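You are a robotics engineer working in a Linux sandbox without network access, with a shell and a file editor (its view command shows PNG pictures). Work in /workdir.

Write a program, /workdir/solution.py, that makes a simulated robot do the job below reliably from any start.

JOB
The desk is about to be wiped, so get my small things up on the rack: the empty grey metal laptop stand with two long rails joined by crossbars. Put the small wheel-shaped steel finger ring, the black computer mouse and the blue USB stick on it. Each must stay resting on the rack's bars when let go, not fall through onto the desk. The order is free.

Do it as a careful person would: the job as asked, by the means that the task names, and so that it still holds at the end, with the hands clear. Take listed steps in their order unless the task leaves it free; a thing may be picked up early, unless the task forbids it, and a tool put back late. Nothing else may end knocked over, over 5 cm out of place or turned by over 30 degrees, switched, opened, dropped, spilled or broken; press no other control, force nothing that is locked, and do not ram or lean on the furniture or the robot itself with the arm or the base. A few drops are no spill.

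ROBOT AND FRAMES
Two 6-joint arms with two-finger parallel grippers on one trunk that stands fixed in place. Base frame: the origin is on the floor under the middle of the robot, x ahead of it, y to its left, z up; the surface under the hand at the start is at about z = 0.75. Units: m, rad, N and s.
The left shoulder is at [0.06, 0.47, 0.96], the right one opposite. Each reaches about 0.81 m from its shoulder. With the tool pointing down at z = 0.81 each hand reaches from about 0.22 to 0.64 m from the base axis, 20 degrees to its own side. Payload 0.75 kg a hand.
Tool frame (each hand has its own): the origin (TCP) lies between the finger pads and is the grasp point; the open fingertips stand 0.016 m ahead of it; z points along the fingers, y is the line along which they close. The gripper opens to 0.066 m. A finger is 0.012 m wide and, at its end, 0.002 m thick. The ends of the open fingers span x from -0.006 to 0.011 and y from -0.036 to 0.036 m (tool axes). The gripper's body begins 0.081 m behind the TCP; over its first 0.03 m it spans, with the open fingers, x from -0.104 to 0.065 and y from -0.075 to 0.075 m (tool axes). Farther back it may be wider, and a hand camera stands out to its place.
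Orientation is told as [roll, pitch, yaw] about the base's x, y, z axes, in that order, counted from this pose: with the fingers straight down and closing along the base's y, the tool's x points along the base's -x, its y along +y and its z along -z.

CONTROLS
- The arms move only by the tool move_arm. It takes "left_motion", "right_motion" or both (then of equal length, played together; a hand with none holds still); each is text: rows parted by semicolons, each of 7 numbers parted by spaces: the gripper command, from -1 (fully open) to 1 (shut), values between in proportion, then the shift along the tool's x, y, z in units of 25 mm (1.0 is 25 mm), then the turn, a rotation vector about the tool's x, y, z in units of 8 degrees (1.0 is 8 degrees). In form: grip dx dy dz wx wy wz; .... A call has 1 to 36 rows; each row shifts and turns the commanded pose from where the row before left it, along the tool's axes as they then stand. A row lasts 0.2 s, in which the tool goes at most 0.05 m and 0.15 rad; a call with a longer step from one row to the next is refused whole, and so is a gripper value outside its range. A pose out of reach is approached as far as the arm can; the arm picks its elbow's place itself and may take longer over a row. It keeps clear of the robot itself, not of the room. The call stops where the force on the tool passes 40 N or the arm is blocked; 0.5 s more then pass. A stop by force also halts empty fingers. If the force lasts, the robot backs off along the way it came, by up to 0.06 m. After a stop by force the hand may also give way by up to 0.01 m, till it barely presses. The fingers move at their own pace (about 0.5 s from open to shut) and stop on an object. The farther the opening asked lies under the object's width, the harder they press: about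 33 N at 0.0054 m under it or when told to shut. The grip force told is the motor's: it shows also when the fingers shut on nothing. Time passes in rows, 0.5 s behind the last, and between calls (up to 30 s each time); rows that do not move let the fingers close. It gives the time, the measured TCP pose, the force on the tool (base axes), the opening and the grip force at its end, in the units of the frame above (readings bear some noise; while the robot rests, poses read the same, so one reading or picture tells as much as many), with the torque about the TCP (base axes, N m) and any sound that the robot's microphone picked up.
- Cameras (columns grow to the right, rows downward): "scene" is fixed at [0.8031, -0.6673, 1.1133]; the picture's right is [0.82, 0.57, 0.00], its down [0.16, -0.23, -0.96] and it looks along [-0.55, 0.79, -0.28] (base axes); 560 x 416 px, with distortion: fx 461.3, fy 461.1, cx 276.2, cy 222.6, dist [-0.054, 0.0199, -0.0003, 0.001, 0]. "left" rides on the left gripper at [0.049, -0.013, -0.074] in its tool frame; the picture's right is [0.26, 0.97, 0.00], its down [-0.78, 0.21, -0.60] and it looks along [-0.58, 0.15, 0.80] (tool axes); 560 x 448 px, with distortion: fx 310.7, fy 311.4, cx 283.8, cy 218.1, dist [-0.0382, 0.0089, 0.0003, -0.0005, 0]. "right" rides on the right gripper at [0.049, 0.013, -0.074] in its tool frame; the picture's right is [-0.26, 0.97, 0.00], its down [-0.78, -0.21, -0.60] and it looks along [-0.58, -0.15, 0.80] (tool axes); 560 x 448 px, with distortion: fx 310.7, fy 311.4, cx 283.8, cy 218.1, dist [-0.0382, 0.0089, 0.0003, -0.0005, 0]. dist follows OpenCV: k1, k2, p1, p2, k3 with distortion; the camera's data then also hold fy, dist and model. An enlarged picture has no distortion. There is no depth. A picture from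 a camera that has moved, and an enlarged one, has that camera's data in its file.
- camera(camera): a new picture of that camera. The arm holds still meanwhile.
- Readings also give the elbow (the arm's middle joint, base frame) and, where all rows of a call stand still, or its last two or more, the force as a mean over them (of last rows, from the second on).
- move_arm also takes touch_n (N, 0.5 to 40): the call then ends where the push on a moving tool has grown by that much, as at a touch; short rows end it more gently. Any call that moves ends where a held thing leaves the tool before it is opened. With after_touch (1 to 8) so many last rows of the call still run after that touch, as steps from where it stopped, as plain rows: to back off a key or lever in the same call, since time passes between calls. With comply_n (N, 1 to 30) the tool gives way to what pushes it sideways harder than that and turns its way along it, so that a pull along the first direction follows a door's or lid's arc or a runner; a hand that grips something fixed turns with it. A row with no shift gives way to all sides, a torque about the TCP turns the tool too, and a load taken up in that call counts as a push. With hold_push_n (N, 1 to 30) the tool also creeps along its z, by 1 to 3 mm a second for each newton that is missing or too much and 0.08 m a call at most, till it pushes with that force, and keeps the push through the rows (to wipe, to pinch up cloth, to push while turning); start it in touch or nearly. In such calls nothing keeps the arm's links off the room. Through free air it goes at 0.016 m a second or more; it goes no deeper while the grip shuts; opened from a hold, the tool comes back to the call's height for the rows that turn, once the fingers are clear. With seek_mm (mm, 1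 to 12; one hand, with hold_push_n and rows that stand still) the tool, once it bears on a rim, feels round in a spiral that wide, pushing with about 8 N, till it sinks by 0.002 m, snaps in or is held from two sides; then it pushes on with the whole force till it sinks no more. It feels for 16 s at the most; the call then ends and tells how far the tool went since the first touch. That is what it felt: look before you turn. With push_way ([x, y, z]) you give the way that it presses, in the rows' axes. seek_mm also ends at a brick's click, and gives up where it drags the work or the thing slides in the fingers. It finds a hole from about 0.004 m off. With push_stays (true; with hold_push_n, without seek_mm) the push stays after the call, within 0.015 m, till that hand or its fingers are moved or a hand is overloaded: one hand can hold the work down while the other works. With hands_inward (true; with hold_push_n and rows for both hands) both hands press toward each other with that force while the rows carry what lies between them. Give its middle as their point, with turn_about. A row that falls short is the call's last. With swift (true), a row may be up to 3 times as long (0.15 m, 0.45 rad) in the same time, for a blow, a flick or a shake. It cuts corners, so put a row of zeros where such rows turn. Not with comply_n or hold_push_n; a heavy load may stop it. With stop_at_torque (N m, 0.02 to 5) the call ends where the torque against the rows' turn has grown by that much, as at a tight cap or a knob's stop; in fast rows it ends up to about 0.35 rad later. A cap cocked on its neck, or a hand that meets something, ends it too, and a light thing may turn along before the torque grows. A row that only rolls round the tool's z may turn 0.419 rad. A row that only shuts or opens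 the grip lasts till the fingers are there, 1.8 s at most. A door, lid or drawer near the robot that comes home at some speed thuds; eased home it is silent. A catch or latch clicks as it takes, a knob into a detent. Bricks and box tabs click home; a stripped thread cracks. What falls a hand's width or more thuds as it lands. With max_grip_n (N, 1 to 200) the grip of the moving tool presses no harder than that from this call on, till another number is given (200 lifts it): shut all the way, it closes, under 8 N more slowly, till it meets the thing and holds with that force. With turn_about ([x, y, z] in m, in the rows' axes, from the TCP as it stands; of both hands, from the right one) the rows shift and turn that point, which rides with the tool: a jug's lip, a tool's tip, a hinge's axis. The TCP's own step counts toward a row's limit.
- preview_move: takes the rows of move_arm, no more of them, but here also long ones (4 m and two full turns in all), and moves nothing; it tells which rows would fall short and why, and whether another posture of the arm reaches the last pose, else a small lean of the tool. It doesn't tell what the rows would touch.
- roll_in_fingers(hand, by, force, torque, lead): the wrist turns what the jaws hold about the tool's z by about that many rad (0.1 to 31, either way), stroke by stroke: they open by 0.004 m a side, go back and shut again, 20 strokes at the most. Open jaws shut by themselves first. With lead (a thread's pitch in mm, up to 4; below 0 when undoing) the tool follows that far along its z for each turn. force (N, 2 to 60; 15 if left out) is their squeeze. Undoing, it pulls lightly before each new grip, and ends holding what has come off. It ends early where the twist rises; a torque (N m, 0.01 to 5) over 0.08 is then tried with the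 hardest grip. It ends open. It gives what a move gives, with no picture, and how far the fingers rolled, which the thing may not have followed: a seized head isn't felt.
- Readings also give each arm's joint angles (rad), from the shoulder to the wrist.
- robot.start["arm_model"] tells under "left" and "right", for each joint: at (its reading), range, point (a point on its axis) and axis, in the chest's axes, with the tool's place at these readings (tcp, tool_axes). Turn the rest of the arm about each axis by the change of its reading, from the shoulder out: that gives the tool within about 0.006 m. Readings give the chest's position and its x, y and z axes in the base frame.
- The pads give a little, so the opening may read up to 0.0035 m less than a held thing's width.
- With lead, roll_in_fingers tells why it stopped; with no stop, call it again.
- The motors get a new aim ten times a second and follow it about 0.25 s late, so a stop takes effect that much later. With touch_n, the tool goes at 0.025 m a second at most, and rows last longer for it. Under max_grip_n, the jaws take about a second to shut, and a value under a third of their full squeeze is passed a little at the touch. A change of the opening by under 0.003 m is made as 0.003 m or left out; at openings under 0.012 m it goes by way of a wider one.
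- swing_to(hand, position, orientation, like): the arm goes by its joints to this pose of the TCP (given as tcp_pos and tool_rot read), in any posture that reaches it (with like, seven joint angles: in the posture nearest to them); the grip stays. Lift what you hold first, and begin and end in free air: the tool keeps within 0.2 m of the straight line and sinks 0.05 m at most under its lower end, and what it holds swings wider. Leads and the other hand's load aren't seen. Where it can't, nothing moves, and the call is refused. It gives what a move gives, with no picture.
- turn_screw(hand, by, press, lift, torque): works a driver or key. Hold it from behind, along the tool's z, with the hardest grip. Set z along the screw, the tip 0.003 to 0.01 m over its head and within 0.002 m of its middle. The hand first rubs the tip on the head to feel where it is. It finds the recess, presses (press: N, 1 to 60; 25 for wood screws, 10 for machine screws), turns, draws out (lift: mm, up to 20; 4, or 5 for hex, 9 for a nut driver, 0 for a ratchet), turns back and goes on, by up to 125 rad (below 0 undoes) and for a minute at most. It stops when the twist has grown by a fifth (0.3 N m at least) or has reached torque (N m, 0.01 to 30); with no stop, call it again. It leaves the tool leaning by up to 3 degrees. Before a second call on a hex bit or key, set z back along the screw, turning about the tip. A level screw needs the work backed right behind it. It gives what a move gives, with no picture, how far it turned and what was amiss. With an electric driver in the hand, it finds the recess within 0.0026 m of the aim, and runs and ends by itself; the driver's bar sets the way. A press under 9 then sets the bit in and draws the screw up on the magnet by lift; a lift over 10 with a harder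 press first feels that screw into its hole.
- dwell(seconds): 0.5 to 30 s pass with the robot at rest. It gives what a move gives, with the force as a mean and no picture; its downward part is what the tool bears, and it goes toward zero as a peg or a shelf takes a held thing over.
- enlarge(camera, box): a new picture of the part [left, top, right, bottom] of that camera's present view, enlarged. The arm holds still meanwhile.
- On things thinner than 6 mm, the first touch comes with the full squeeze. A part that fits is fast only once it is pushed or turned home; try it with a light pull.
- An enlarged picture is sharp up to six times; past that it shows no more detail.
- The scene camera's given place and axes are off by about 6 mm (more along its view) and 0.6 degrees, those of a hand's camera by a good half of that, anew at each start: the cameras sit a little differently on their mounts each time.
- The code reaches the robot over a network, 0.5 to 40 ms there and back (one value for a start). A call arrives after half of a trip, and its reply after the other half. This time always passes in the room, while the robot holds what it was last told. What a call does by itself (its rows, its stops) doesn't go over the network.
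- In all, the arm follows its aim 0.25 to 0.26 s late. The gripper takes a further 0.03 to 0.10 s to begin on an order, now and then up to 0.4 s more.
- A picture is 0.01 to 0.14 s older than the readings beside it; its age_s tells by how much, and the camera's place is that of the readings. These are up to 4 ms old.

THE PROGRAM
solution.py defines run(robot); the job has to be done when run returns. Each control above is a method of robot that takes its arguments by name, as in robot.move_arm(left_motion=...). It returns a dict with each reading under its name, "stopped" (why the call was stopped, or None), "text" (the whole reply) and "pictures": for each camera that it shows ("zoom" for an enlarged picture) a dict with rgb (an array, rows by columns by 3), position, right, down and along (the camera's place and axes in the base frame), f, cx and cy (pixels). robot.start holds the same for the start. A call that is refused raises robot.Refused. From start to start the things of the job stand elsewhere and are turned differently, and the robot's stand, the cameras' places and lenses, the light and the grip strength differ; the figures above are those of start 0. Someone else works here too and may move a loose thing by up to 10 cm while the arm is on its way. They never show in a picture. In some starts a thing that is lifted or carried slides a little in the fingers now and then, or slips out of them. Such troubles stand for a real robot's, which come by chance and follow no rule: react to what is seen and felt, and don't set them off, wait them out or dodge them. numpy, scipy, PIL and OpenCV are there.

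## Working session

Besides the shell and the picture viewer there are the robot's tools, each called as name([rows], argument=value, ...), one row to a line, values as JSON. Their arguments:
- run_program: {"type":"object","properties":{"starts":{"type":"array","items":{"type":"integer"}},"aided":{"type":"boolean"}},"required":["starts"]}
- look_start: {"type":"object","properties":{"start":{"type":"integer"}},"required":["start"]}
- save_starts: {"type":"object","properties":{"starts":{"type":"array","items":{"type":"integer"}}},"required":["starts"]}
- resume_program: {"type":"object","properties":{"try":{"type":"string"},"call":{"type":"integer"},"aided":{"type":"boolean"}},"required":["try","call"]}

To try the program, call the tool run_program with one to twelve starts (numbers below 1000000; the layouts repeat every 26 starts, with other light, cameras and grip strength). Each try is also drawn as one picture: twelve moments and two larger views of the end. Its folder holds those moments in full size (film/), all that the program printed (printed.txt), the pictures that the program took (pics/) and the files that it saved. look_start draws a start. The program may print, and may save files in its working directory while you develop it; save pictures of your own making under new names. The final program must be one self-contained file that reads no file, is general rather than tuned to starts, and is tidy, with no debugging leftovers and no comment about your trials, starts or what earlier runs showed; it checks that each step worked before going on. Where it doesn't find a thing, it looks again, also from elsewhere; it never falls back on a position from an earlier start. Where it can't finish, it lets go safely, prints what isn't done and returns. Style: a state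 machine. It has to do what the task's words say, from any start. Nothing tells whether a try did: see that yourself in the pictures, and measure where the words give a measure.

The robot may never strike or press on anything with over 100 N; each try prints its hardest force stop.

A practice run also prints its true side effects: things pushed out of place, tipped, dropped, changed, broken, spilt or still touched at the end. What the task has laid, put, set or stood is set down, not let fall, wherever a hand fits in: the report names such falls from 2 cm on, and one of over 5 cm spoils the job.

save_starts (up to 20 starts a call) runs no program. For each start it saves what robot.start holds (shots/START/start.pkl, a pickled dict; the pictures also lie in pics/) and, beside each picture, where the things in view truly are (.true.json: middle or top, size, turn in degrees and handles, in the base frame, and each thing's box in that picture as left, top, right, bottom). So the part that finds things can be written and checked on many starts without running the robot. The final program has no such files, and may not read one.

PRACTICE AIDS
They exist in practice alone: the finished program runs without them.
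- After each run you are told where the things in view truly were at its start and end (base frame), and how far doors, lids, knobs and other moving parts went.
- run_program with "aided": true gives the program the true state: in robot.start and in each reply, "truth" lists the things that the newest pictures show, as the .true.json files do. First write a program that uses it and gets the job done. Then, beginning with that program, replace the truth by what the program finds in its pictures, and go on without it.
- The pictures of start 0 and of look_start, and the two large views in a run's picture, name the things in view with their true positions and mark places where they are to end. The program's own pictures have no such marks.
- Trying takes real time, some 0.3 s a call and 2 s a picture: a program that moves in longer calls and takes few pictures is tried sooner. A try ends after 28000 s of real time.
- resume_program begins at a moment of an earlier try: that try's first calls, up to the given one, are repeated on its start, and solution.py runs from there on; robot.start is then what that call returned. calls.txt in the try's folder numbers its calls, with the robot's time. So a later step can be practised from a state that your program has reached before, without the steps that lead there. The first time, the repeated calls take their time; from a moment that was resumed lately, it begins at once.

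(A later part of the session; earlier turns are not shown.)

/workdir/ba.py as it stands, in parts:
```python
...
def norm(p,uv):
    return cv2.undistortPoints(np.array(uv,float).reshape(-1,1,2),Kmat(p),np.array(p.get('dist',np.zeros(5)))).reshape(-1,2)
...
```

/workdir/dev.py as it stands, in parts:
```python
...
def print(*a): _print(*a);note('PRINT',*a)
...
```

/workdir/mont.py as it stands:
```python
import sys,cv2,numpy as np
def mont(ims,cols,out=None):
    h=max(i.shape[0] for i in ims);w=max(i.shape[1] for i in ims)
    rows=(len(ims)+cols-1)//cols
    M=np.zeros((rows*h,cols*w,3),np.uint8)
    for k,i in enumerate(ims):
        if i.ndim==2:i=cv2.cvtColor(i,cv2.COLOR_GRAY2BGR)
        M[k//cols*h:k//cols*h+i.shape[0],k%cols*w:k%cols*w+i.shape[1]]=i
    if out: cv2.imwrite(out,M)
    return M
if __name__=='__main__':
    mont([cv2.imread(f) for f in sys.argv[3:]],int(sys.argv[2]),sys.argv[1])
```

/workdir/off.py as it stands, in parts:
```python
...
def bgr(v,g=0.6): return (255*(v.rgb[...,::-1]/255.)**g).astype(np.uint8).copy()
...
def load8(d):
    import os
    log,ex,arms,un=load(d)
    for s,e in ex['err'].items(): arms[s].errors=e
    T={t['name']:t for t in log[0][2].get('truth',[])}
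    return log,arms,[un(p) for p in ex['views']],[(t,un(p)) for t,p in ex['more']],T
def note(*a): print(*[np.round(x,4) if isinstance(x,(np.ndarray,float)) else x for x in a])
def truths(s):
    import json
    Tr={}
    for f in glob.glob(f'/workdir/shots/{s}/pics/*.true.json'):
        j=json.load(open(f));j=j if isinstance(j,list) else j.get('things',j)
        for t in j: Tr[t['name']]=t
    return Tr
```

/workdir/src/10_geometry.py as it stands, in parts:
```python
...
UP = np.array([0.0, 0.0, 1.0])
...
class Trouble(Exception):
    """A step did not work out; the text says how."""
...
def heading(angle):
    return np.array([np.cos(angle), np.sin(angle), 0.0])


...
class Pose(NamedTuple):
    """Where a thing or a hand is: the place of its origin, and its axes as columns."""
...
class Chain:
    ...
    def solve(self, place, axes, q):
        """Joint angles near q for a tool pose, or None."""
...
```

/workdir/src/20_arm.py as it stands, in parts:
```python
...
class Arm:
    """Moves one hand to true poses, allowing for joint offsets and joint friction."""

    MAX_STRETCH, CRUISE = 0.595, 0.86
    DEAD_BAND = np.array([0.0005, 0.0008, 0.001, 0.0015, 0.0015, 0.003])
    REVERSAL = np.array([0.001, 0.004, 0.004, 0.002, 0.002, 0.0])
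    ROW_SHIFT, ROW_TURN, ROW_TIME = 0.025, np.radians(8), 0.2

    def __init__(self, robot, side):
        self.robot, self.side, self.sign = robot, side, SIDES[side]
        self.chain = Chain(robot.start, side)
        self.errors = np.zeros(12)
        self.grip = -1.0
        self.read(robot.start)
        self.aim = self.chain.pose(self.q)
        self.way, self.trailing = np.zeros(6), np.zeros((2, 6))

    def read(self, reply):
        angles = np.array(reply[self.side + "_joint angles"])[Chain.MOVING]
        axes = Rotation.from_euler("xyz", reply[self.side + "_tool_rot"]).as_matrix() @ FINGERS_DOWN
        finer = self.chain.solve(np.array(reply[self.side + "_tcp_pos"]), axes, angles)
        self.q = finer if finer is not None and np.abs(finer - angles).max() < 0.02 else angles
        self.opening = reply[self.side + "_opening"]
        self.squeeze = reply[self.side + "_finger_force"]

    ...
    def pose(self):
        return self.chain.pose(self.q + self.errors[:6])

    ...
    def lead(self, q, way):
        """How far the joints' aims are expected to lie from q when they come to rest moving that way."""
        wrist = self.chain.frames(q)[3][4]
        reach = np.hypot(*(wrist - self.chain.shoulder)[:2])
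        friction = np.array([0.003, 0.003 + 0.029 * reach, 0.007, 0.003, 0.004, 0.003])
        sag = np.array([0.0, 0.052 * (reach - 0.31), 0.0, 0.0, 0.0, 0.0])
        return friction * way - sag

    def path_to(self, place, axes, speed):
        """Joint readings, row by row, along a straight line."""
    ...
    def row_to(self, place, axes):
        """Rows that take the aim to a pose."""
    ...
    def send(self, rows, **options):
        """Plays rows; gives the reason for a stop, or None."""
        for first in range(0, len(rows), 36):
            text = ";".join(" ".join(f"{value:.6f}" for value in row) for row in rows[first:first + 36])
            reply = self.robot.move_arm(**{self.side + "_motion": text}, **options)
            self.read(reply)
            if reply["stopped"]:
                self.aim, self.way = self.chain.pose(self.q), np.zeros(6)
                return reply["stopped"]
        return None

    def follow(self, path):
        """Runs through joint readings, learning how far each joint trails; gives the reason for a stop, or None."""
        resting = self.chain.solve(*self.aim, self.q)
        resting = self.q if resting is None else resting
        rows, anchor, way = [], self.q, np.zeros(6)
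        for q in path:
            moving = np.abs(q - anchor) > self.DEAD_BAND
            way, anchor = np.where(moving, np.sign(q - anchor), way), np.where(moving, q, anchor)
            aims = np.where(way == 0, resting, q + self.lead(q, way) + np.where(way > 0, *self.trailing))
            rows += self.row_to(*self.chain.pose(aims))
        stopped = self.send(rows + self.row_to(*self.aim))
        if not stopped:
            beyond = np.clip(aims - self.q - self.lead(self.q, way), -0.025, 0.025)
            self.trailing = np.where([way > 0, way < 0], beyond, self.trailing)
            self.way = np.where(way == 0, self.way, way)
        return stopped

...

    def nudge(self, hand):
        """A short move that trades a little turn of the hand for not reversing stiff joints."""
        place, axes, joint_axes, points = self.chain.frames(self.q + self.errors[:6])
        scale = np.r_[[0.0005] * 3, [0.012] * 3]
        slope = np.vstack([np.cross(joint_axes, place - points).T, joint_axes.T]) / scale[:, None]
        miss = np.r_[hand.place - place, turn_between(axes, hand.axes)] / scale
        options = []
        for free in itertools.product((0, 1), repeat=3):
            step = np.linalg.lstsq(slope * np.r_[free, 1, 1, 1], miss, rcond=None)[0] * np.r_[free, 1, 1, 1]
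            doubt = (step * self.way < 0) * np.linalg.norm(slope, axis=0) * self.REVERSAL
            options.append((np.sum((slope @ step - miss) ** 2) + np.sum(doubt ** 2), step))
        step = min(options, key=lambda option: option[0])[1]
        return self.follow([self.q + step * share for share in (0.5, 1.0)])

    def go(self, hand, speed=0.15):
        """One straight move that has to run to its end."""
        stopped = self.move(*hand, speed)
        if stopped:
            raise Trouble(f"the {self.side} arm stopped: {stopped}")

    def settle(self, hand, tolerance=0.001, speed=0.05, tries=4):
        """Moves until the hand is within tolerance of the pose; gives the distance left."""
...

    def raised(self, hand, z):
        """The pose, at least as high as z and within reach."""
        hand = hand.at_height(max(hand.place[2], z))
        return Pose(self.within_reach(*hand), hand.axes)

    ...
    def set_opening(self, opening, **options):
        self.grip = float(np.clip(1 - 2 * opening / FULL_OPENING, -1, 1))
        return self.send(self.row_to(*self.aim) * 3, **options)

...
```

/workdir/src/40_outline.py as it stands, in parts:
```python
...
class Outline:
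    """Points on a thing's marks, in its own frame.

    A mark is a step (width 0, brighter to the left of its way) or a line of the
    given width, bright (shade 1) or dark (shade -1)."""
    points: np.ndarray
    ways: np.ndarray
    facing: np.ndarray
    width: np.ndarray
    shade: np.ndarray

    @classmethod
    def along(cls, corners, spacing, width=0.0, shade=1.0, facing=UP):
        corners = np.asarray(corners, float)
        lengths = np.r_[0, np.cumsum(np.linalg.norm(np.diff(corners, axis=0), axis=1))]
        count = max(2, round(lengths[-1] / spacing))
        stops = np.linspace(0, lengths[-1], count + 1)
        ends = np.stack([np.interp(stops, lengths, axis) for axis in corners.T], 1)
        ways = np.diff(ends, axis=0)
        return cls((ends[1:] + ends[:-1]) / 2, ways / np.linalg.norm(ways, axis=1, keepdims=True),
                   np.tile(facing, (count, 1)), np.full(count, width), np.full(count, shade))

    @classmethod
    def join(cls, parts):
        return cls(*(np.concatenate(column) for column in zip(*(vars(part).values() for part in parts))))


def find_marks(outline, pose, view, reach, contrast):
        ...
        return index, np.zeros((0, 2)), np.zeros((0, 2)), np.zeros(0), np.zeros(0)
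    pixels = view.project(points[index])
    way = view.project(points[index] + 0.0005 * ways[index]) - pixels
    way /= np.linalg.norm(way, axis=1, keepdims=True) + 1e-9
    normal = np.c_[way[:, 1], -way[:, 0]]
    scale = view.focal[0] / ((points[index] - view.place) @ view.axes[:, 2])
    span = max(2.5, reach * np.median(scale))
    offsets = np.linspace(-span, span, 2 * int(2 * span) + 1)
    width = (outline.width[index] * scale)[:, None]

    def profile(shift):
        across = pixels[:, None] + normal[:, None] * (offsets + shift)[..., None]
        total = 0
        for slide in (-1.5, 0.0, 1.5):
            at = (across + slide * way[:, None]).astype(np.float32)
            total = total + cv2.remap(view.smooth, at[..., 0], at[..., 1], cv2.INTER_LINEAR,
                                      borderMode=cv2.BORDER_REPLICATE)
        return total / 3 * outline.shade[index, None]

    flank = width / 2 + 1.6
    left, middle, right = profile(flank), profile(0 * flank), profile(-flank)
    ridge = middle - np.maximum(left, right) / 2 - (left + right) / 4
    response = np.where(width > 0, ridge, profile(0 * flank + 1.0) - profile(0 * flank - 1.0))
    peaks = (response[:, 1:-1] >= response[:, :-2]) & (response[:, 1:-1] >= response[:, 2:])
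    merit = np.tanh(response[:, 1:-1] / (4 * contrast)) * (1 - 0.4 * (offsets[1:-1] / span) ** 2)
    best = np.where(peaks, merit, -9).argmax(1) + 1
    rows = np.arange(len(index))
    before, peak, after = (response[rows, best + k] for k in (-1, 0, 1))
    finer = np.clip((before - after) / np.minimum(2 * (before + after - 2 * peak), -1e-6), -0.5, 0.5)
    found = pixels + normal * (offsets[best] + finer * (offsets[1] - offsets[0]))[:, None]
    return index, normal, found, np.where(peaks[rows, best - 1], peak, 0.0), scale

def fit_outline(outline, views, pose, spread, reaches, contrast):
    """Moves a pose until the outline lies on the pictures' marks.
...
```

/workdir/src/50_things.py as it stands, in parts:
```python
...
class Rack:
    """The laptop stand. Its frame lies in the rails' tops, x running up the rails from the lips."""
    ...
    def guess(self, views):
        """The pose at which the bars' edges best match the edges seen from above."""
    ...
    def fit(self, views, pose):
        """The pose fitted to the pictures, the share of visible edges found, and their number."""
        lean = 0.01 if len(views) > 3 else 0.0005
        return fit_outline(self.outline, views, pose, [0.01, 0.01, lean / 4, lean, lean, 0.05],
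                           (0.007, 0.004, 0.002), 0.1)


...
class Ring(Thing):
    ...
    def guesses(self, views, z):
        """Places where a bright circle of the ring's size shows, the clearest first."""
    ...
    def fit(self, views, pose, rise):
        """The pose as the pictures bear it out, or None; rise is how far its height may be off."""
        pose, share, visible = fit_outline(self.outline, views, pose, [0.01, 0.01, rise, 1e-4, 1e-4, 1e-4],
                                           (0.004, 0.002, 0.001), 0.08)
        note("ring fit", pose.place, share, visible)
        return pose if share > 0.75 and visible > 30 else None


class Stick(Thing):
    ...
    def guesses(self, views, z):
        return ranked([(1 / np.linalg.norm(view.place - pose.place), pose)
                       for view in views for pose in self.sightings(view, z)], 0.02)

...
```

View /workdir/v/a.png

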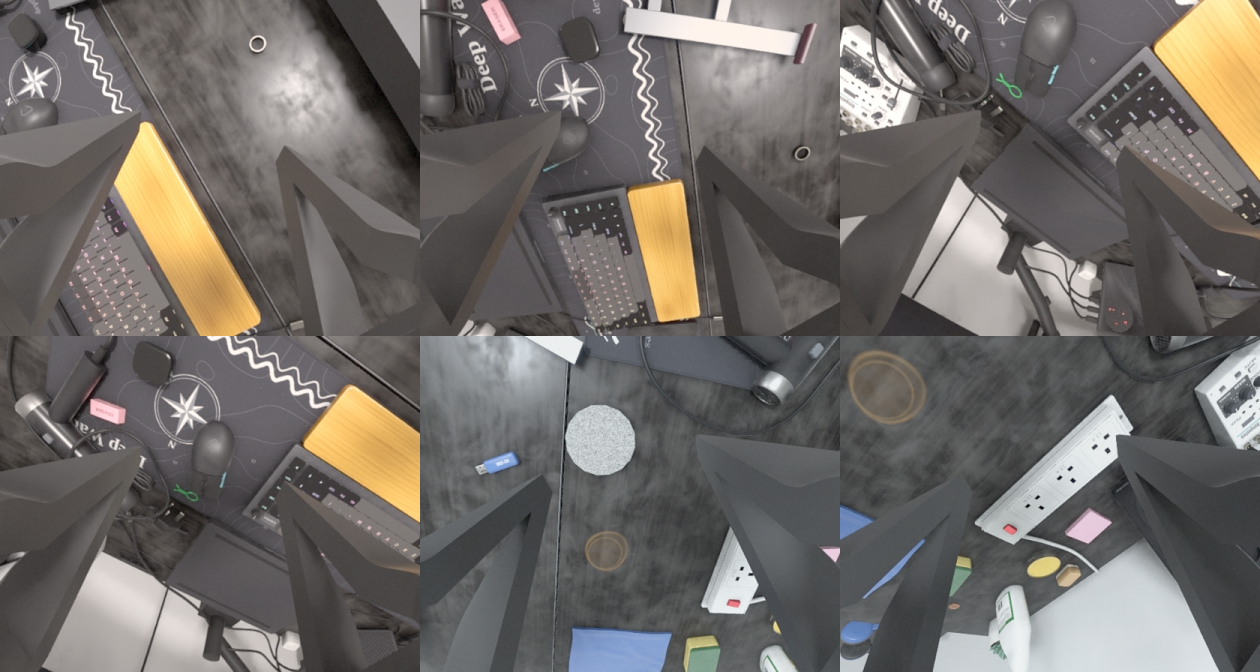

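```bash
cd /workdir && cat > t.py <<'E'
from off import *
import collections
R=collections.defaultdict(list)
for s in range(26):
    for n,t in truths(s).items():
        if n.endswith(' key'): continue
        R[n].append(t)
for n,l in R.items():
    if 'centre' not in l[0]: print(n,l[0]);continue
    P=np.array([t['centre'] for t in l]);print(n,len(l),P.min(0).round(2),P.max(0).round(2),l[0].get('size'),l[0].get('foot_top_z'))
for s in range(26):
    T=truths(s);print(s,*[f"{n.split()[-1]} {T[n]['centre'][:2]} {T[n]['yaw']:.0f}" for n in ('laptop stand','computer mouse','usb stick','steel finger ring') if n in T])
E
python t.py
```

```text
steel finger ring 26 [0.27 0.05 0.75] [0.46 0.38 0.75] [0.022, 0.021, 0.008] [0.75, 0.758]
laptop stand 26 [ 0.34 -0.11  0.77] [0.48 0.09 0.77] [0.189, 0.217, 0.031] [0.746, 0.785]
computer mouse 26 [0.53 0.1  0.77] [0.71 0.28 0.77] [0.062, 0.123, 0.038] [0.753, 0.791]
usb stick 26 [ 0.27 -0.31  0.75] [ 0.4  -0.1   0.75] [0.058, 0.018, 0.009] [0.75, 0.759]
grey felt coaster 19 [ 0.48 -0.27  0.75] [ 0.53 -0.12  0.75] [0.096, 0.096, 0.005] [0.75, 0.755]
earbud case lid 17 [ 0.55 -0.02  0.77] [0.6  0.13 0.77] None None
wooden wrist rest 8 [0.49 0.4  0.76] [0.59 0.5  0.76] [0.318, 0.087, 0.019] [0.753, 0.772]
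second mouse button 5 [0.5  0.14 0.78] [0.65 0.3  0.78] None None
earbud case 16 [ 0.55 -0.02  0.76] [0.6  0.13 0.76] [0.048, 0.04, 0.017] [0.753, 0.77]
mouse wheel 4 [0.5  0.13 0.78] [0.63 0.29 0.78] None None
main mouse button 3 [0.5  0.12 0.78] [0.62 0.27 0.78] None None
mouse forward button 1 [0.63 0.11 0.77] [0.63 0.11 0.77] None None
pink eraser 1 [0.69 0.03 0.76] [0.69 0.03 0.76] [0.048, 0.022, 0.012] [0.753, 0.765]
hair dryer switch 1 [ 0.76 -0.02  0.8 ] [ 0.76 -0.02  0.8 ] None None
0 stand [0.364, 0.031] -108 mouse [0.631, 0.199] -73 stick [0.343, -0.22] -154 ring [0.27, 0.282] -94
1 stand [0.41, 0.052] -104 mouse [0.681, 0.249] -73 stick [0.386, -0.114] 114 ring [0.372, 0.213] -172
2 stand [0.423, 0.094] -84 mouse [0.68, 0.282] 92 stick [0.386, -0.233] 87 ring [0.406, 0.233] 134
3 stand [0.381, 0.03] -90 mouse [0.631, 0.199] -73 stick [0.334, -0.3] -152 ring [0.36, 0.343] -74
4 stand [0.381, -0.02] -90 mouse [0.631, 0.149] -73 stick [0.306, -0.285] -9 ring [0.281, 0.107] -2
5 stand [0.355, 0.034] -104 mouse [0.631, 0.199] -73 stick [0.375, -0.223] 33 ring [0.32, 0.261] 172
6 stand [0.381, 0.03] -90 mouse [0.617, 0.233] 89 stick [0.333, -0.218] 9 ring [0.347, 0.24] -121
7 stand [0.431, -0.02] -90 mouse [0.681, 0.149] -73 stick [0.401, -0.293] -89 ring [0.293, 0.17] 132
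8 stand [0.431, 0.08] -90 mouse [0.681, 0.249] -73 stick [0.37, -0.109] 175 ring [0.355, 0.374] 87
9 stand [0.425, -0.111] -89 mouse [0.657, 0.129] 88 stick [0.31, -0.293] 78 ring [0.336, 0.05] 19
10 stand [0.354, 0.072] -86 mouse [0.631, 0.199] -73 stick [0.306, -0.3] -116 ring [0.269, 0.252] 52
11 stand [0.341, -0.045] -92 mouse [0.631, 0.099] -73 stick [0.372, -0.314] -11 ring [0.309, 0.161] 169
12 stand [0.381, 0.03] -90 mouse [0.631, 0.199] -73 stick [0.303, -0.242] 96 ring [0.305, 0.208] 123
13 stand [0.346, -0.08] -96 mouse [0.631, 0.099] -73 stick [0.302, -0.307] 74 ring [0.321, 0.153] 5
14 stand [0.381, -0.07] -90 mouse [0.631, 0.099] -73 stick [0.344, -0.209] -70 ring [0.29, 0.161] 121
15 stand [0.35, -0.017] -85 mouse [0.631, 0.099] -73 stick [0.382, -0.246] -13 ring [0.302, 0.139] -69
16 stand [0.419, 0.077] -100 mouse [0.681, 0.249] -73 stick [0.361, -0.219] -131 ring [0.421, 0.301] 112
17 stand [0.374, 0.023] -98 mouse [0.631, 0.199] -73 stick [0.31, -0.231] 22 ring [0.339, 0.263] -7
18 stand [0.401, 0.088] -90 mouse [0.681, 0.249] -73 stick [0.345, -0.253] -110 ring [0.438, 0.296] -111
19 stand [0.339, 0.064] -86 mouse [0.532, 0.284] 83 stick [0.273, -0.157] 74 ring [0.381, 0.279] -171
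20 stand [0.396, 0.093] -88 mouse [0.681, 0.199] -73 stick [0.37, -0.25] -152 ring [0.422, 0.27] -163
21 stand [0.481, -0.02] -90 mouse [0.706, 0.185] -96 stick [0.376, -0.176] 29 ring [0.456, 0.234] 19
22 stand [0.412, 0.042] -79 mouse [0.681, 0.199] -73 stick [0.372, -0.101] 179 ring [0.422, 0.229] 68
23 stand [0.431, 0.03] -90 mouse [0.681, 0.199] -73 stick [0.4, -0.281] -112 ring [0.369, 0.315] -30
24 stand [0.364, 0.016] -94 mouse [0.613, 0.228] 87 stick [0.378, -0.219] 91 ring [0.356, 0.301] 30
25 stand [0.359, 0.071] -100 mouse [0.631, 0.249] -73 stick [0.31, -0.136] 131 ring [0.345, 0.377] -115
```

```bash
cd /workdir && python - <<'E'
import re
p='src/20_arm.py';s=open(p).read()
s=s.replace('''    DEAD_BAND = np.array([0.0005, 0.0008, 0.001, 0.0015, 0.0015, 0.003])
''','''    DEAD_BAND = 0.0007
''')
s=s.replace("self.way, self.trailing = np.zeros(6), np.zeros((2, 6))","self.way = np.zeros(6)")
s=s.replace("friction = np.array([0.003, 0.003 + 0.029 * reach, 0.007, 0.003, 0.004, 0.003])","friction = np.array([0.0025, 0.004 + 0.031 * reach, 0.0075, 0.0025, 0.004, 0.004])")
a=s.index("    def follow(self, path):");b=s.index("    def nudge(self, hand):")
s=s[:a]+'''    def follow(self, path):
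        """Runs through joint readings to their end, aiming ahead by as much as the joints trail."""
        aimed = self.chain.solve(*self.aim, self.q)
        bias = 0.0 if aimed is None else np.clip(aimed - self.q - self.lead(self.q, self.way), -0.03, 0.03)
        rows, anchor = [], self.q
        for q in path:
            moving = np.abs(q - anchor) > self.DEAD_BAND
            self.way, anchor = np.where(moving, np.sign(q - anchor), self.way), np.where(moving, q, anchor)
            rows += self.row_to(*self.chain.pose(q + self.lead(q, self.way) + bias))
        self.send(rows + self.row_to(*self.aim))

    def go(self, hand, speed=0.15):
        self.follow(self.path_to(*hand, speed))

'''+s[b:]
s=s.replace("        return self.follow([self.q + step * share for share in (0.5, 1.0)])","        self.follow([self.q + step * share for share in (0.5, 1.0)])")
a=s.index('    def go(self, hand, speed=0.15):\n        """One straight move that');b=s.index("    def raised(self, hand, z):")
s=s[:a]+'''    def settle(self, hand, speed, tolerance=0.0015, nudges=2):
        """Moves to a pose and corrects the miss; gives the distance left."""
        self.go(hand, speed)
        for _ in range(nudges):
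            note("   settle", (self.pose.place - hand.place) * 1000)
            if np.linalg.norm(self.pose.place - hand.place) < tolerance:
                break
            self.nudge(hand)
        note("   settled", (self.pose.place - hand.place) * 1000)
        return float(np.linalg.norm(self.pose.place - hand.place))

'''+s[b:]
s=s.replace('''        """Plays rows; gives the reason for a stop, or None."""
''','''        """Plays rows, which have to run to their end."""
''').replace('''                return reply["stopped"]
        return None
''','''                raise Trouble(f"the {self.side} arm stopped: {reply['stopped']}")
''').replace("        return self.send(self.row_to(*self.aim) * 3, **options)","        self.send(self.row_to(*self.aim) * 3, **options)")
open(p,'w').write(s)
E
cat > t.py <<'E'
from off import *
# ring on the rail: which fit tells it from a bare rail?
for d in ('009_start0','009_start7'):
    log,arms,views,more,T=load8(d)
    rack=Rack();rack.pose,_,_=rack.fit(views,rack.guess(views))
    vs=[v for t,v in more if t.split()[1]=='ring'][-4:]
    zs=[vs[1],vs[3]]
    ring=Ring()
    for z in (0.751,0.76,0.769,0.778):
        print(d,z,[ (g.place.round(4)) for g in ring.guesses(zs,z)][:3],[ (g.place.round(4)) for g in ring.guesses([vs[0],vs[2]],z)][:3])
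    mont([bgr(v,1) for v in zs],2,f'v/{d}.png')
    tr=[r for _,_,r in log if 'truth' in r][-1]['truth'];print([t for t in tr if 'ring' in t['name']])
a=cv2.imread('v/009_start0.png');b=cv2.imread('v/009_start7.png');cv2.imwrite('v/a.png',cv2.resize(np.vstack([a,b]),None,fx=0.7,fy=0.7))
E
python t.py
```

```text
009_start0 0.751 [array([0.3252, 0.122 , 0.751 ])] []
009_start0 0.76 [array([0.3261, 0.121 , 0.76  ]), array([0.3065, 0.1259, 0.76  ])] [array([0.3258, 0.1211, 0.76  ])]
009_start0 0.769 [array([0.3068, 0.1256, 0.769 ]), array([0.325 , 0.1207, 0.769 ]), array([0.3436, 0.1123, 0.769 ])] [array([0.3251, 0.1207, 0.769 ])]
009_start0 0.778 [array([0.3077, 0.1246, 0.778 ]), array([0.2988, 0.1254, 0.778 ]), array([0.3394, 0.1114, 0.778 ])] [array([0.3251, 0.1203, 0.778 ])]
[{'name': 'steel finger ring', 'centre': [0.331, 0.119, 0.771], 'size': [0.022, 0.021, 0.008], 'yaw': -112.0, 'tilt': 3, 'foot_top_z': [0.766, 0.775]}]
009_start7 0.751 [array([0.3737, 0.0584, 0.751 ]), array([0.3989, 0.0556, 0.751 ])] []
009_start7 0.76 [array([0.3741, 0.0579, 0.76  ]), array([0.3979, 0.0551, 0.76  ])] [array([0.3734, 0.0573, 0.76  ])]
009_start7 0.769 [array([0.3738, 0.0573, 0.769 ]), array([0.3542, 0.0566, 0.769 ]), array([0.3976, 0.0552, 0.769 ])] []
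009_start7 0.778 [array([0.3559, 0.0568, 0.778 ]), array([0.3741, 0.0568, 0.778 ]), array([0.3828, 0.0535, 0.778 ])] [array([0.3449, 0.0529, 0.778 ])]
[{'name': 'steel finger ring', 'centre': [0.37, 0.054, 0.768], 'size': [0.022, 0.021, 0.008], 'yaw': 132.0, 'tilt': 3, 'foot_top_z': [0.763, 0.773]}]
```

View /workdir/v/a.png

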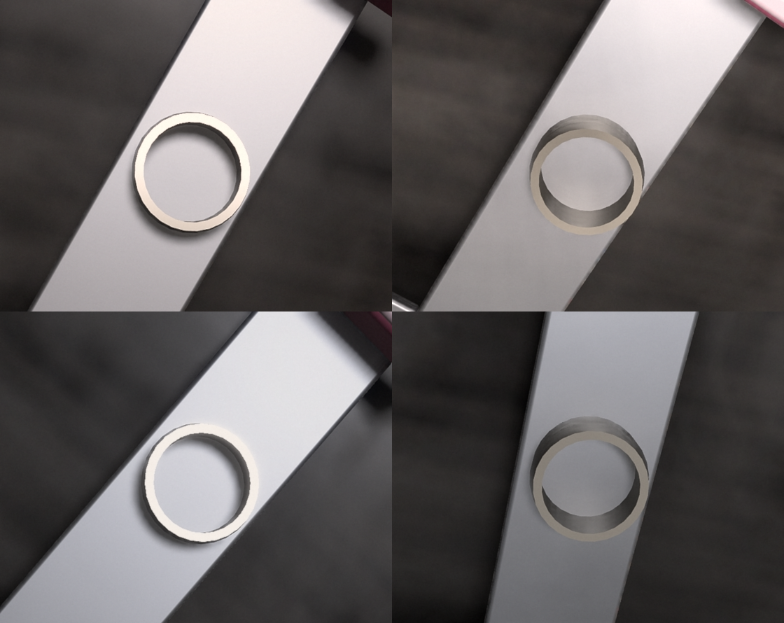

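```bash
cd /workdir && python - <<'E'
p='src/40_outline.py';s=open(p).read()
s=s.replace('''    A mark is a step (width 0, brighter to the left of its way) or a line of the
    given width, bright (shade 1) or dark (shade -1)."""''','''    A mark is a line of the given width, bright (shade 1) or dark (shade -1), or a step
    (width 0), brighter to the left of its way (shade 1) or to either side (shade 0)."""''')
s=s.replace('''    width = (outline.width[index] * scale)[:, None]
''','''    width, shade = (outline.width[index] * scale)[:, None], outline.shade[index, None]
''')
s=s.replace("return total / 3 * outline.shade[index, None]","return total / 3 * np.where(shade < 0, -1, 1)")
s=s.replace('''    response = np.where(width > 0, ridge, profile(0 * flank + 1.0) - profile(0 * flank - 1.0))
''','''    step = profile(0 * flank + 1.0) - profile(0 * flank - 1.0)
    response = np.where(width > 0, ridge, np.where(shade == 0, np.abs(step), step))
''')
open(p,'w').write(s)
E
cat > t.py <<'E'
from off import *
def circ(r): return [r*heading(a)+0.008*UP for a in np.linspace(0,2*np.pi,49)]
R,W=Ring.RADIUS,Ring.WALL
edges=Outline.join([Outline.along(circ(R+k*W/2),0.0013,0,0) for k in (-1,1)])
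ridge=Ring().outline
rng=np.random.default_rng(0)
for d in ('009_start0','009_start7'):
    log,arms,views,more,T=load8(d)
    rack=Rack();rack.pose,_,_=rack.fit(views,rack.guess(views))
    allv=[v for t,v in more if t.split()[1]=='ring']
    for name,zs,c in (('rail',[allv[-3],allv[-1]],Ring().guesses([allv[-3],allv[-1]],0.76)[0].place*[1,1,0]+[0,0,0.767]),('desk',[allv[1],allv[3]],Ring().guesses([allv[1],allv[3]],0.75)[0].place)):
        for kind in ('pos','neg'):
            out=[]
            for k in range(12):
                off=rng.uniform(-1,1,3)*[0.003,0.003,0.004]
                if kind=='neg': off+=heading(rng.uniform(0,6.3))*rng.uniform(0.008,0.025)
                g=Pose(c+off,np.eye(3))
                p1,s1,n1=fit_outline(ridge,zs,g,[0.01,0.01,0.004,.03,.03,1e-4],(0.004,0.002,0.001),0.03)
                p2,s2,n2=fit_outline(edges,zs,p1,[0.01,0.01,0.004,.03,.03,1e-4],(0.0007,0.0004),0.04)
                out.append((s1,s2,*(p2.place-c)*1000,np.degrees(p2.tilt)))
            out=np.array(out);print(d,name,kind,'min',out.min(0).round(2),'max',out.max(0).round(2))
E
python t.py
```

```text
009_start0 rail pos min [ 0.67  0.62 -0.18 -0.65 -9.14  0.09] max [0.94 0.91 0.23 0.17 0.36 0.61]
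009_start0 rail neg min [  0.04   0.06 -18.37 -21.7   -5.27   0.01] max [ 0.19  0.16 21.34 17.03  4.27  0.08]
009_start0 desk pos min [ 0.95  0.92 -0.37 -0.26 -0.22  1.39] max [ 1.    0.94 -0.31 -0.24 -0.18  1.8 ]
009_start0 desk neg min [  0.03   0.01 -17.61 -18.94  -3.98   0.  ] max [ 0.15  0.13 18.5  25.39  2.57  0.12]
009_start7 rail pos min [ 0.79  0.82  0.13 -0.4  -3.05  0.02] max [ 0.91  0.83  0.74 -0.24 -1.89  0.42]
009_start7 rail neg min [  0.05   0.03 -16.97 -21.56  -2.09   0.01] max [ 0.21  0.23 19.5  21.24  4.33  0.1 ]
009_start7 desk pos min [ 1.    0.94  0.07  0.15 -0.83  1.51] max [ 1.    0.94  0.08  0.16 -0.82  1.62]
009_start7 desk neg min [  0.06   0.07 -15.91 -19.15  -4.1    0.01] max [ 0.19  0.11  8.78 19.28  2.87  0.1 ]
```

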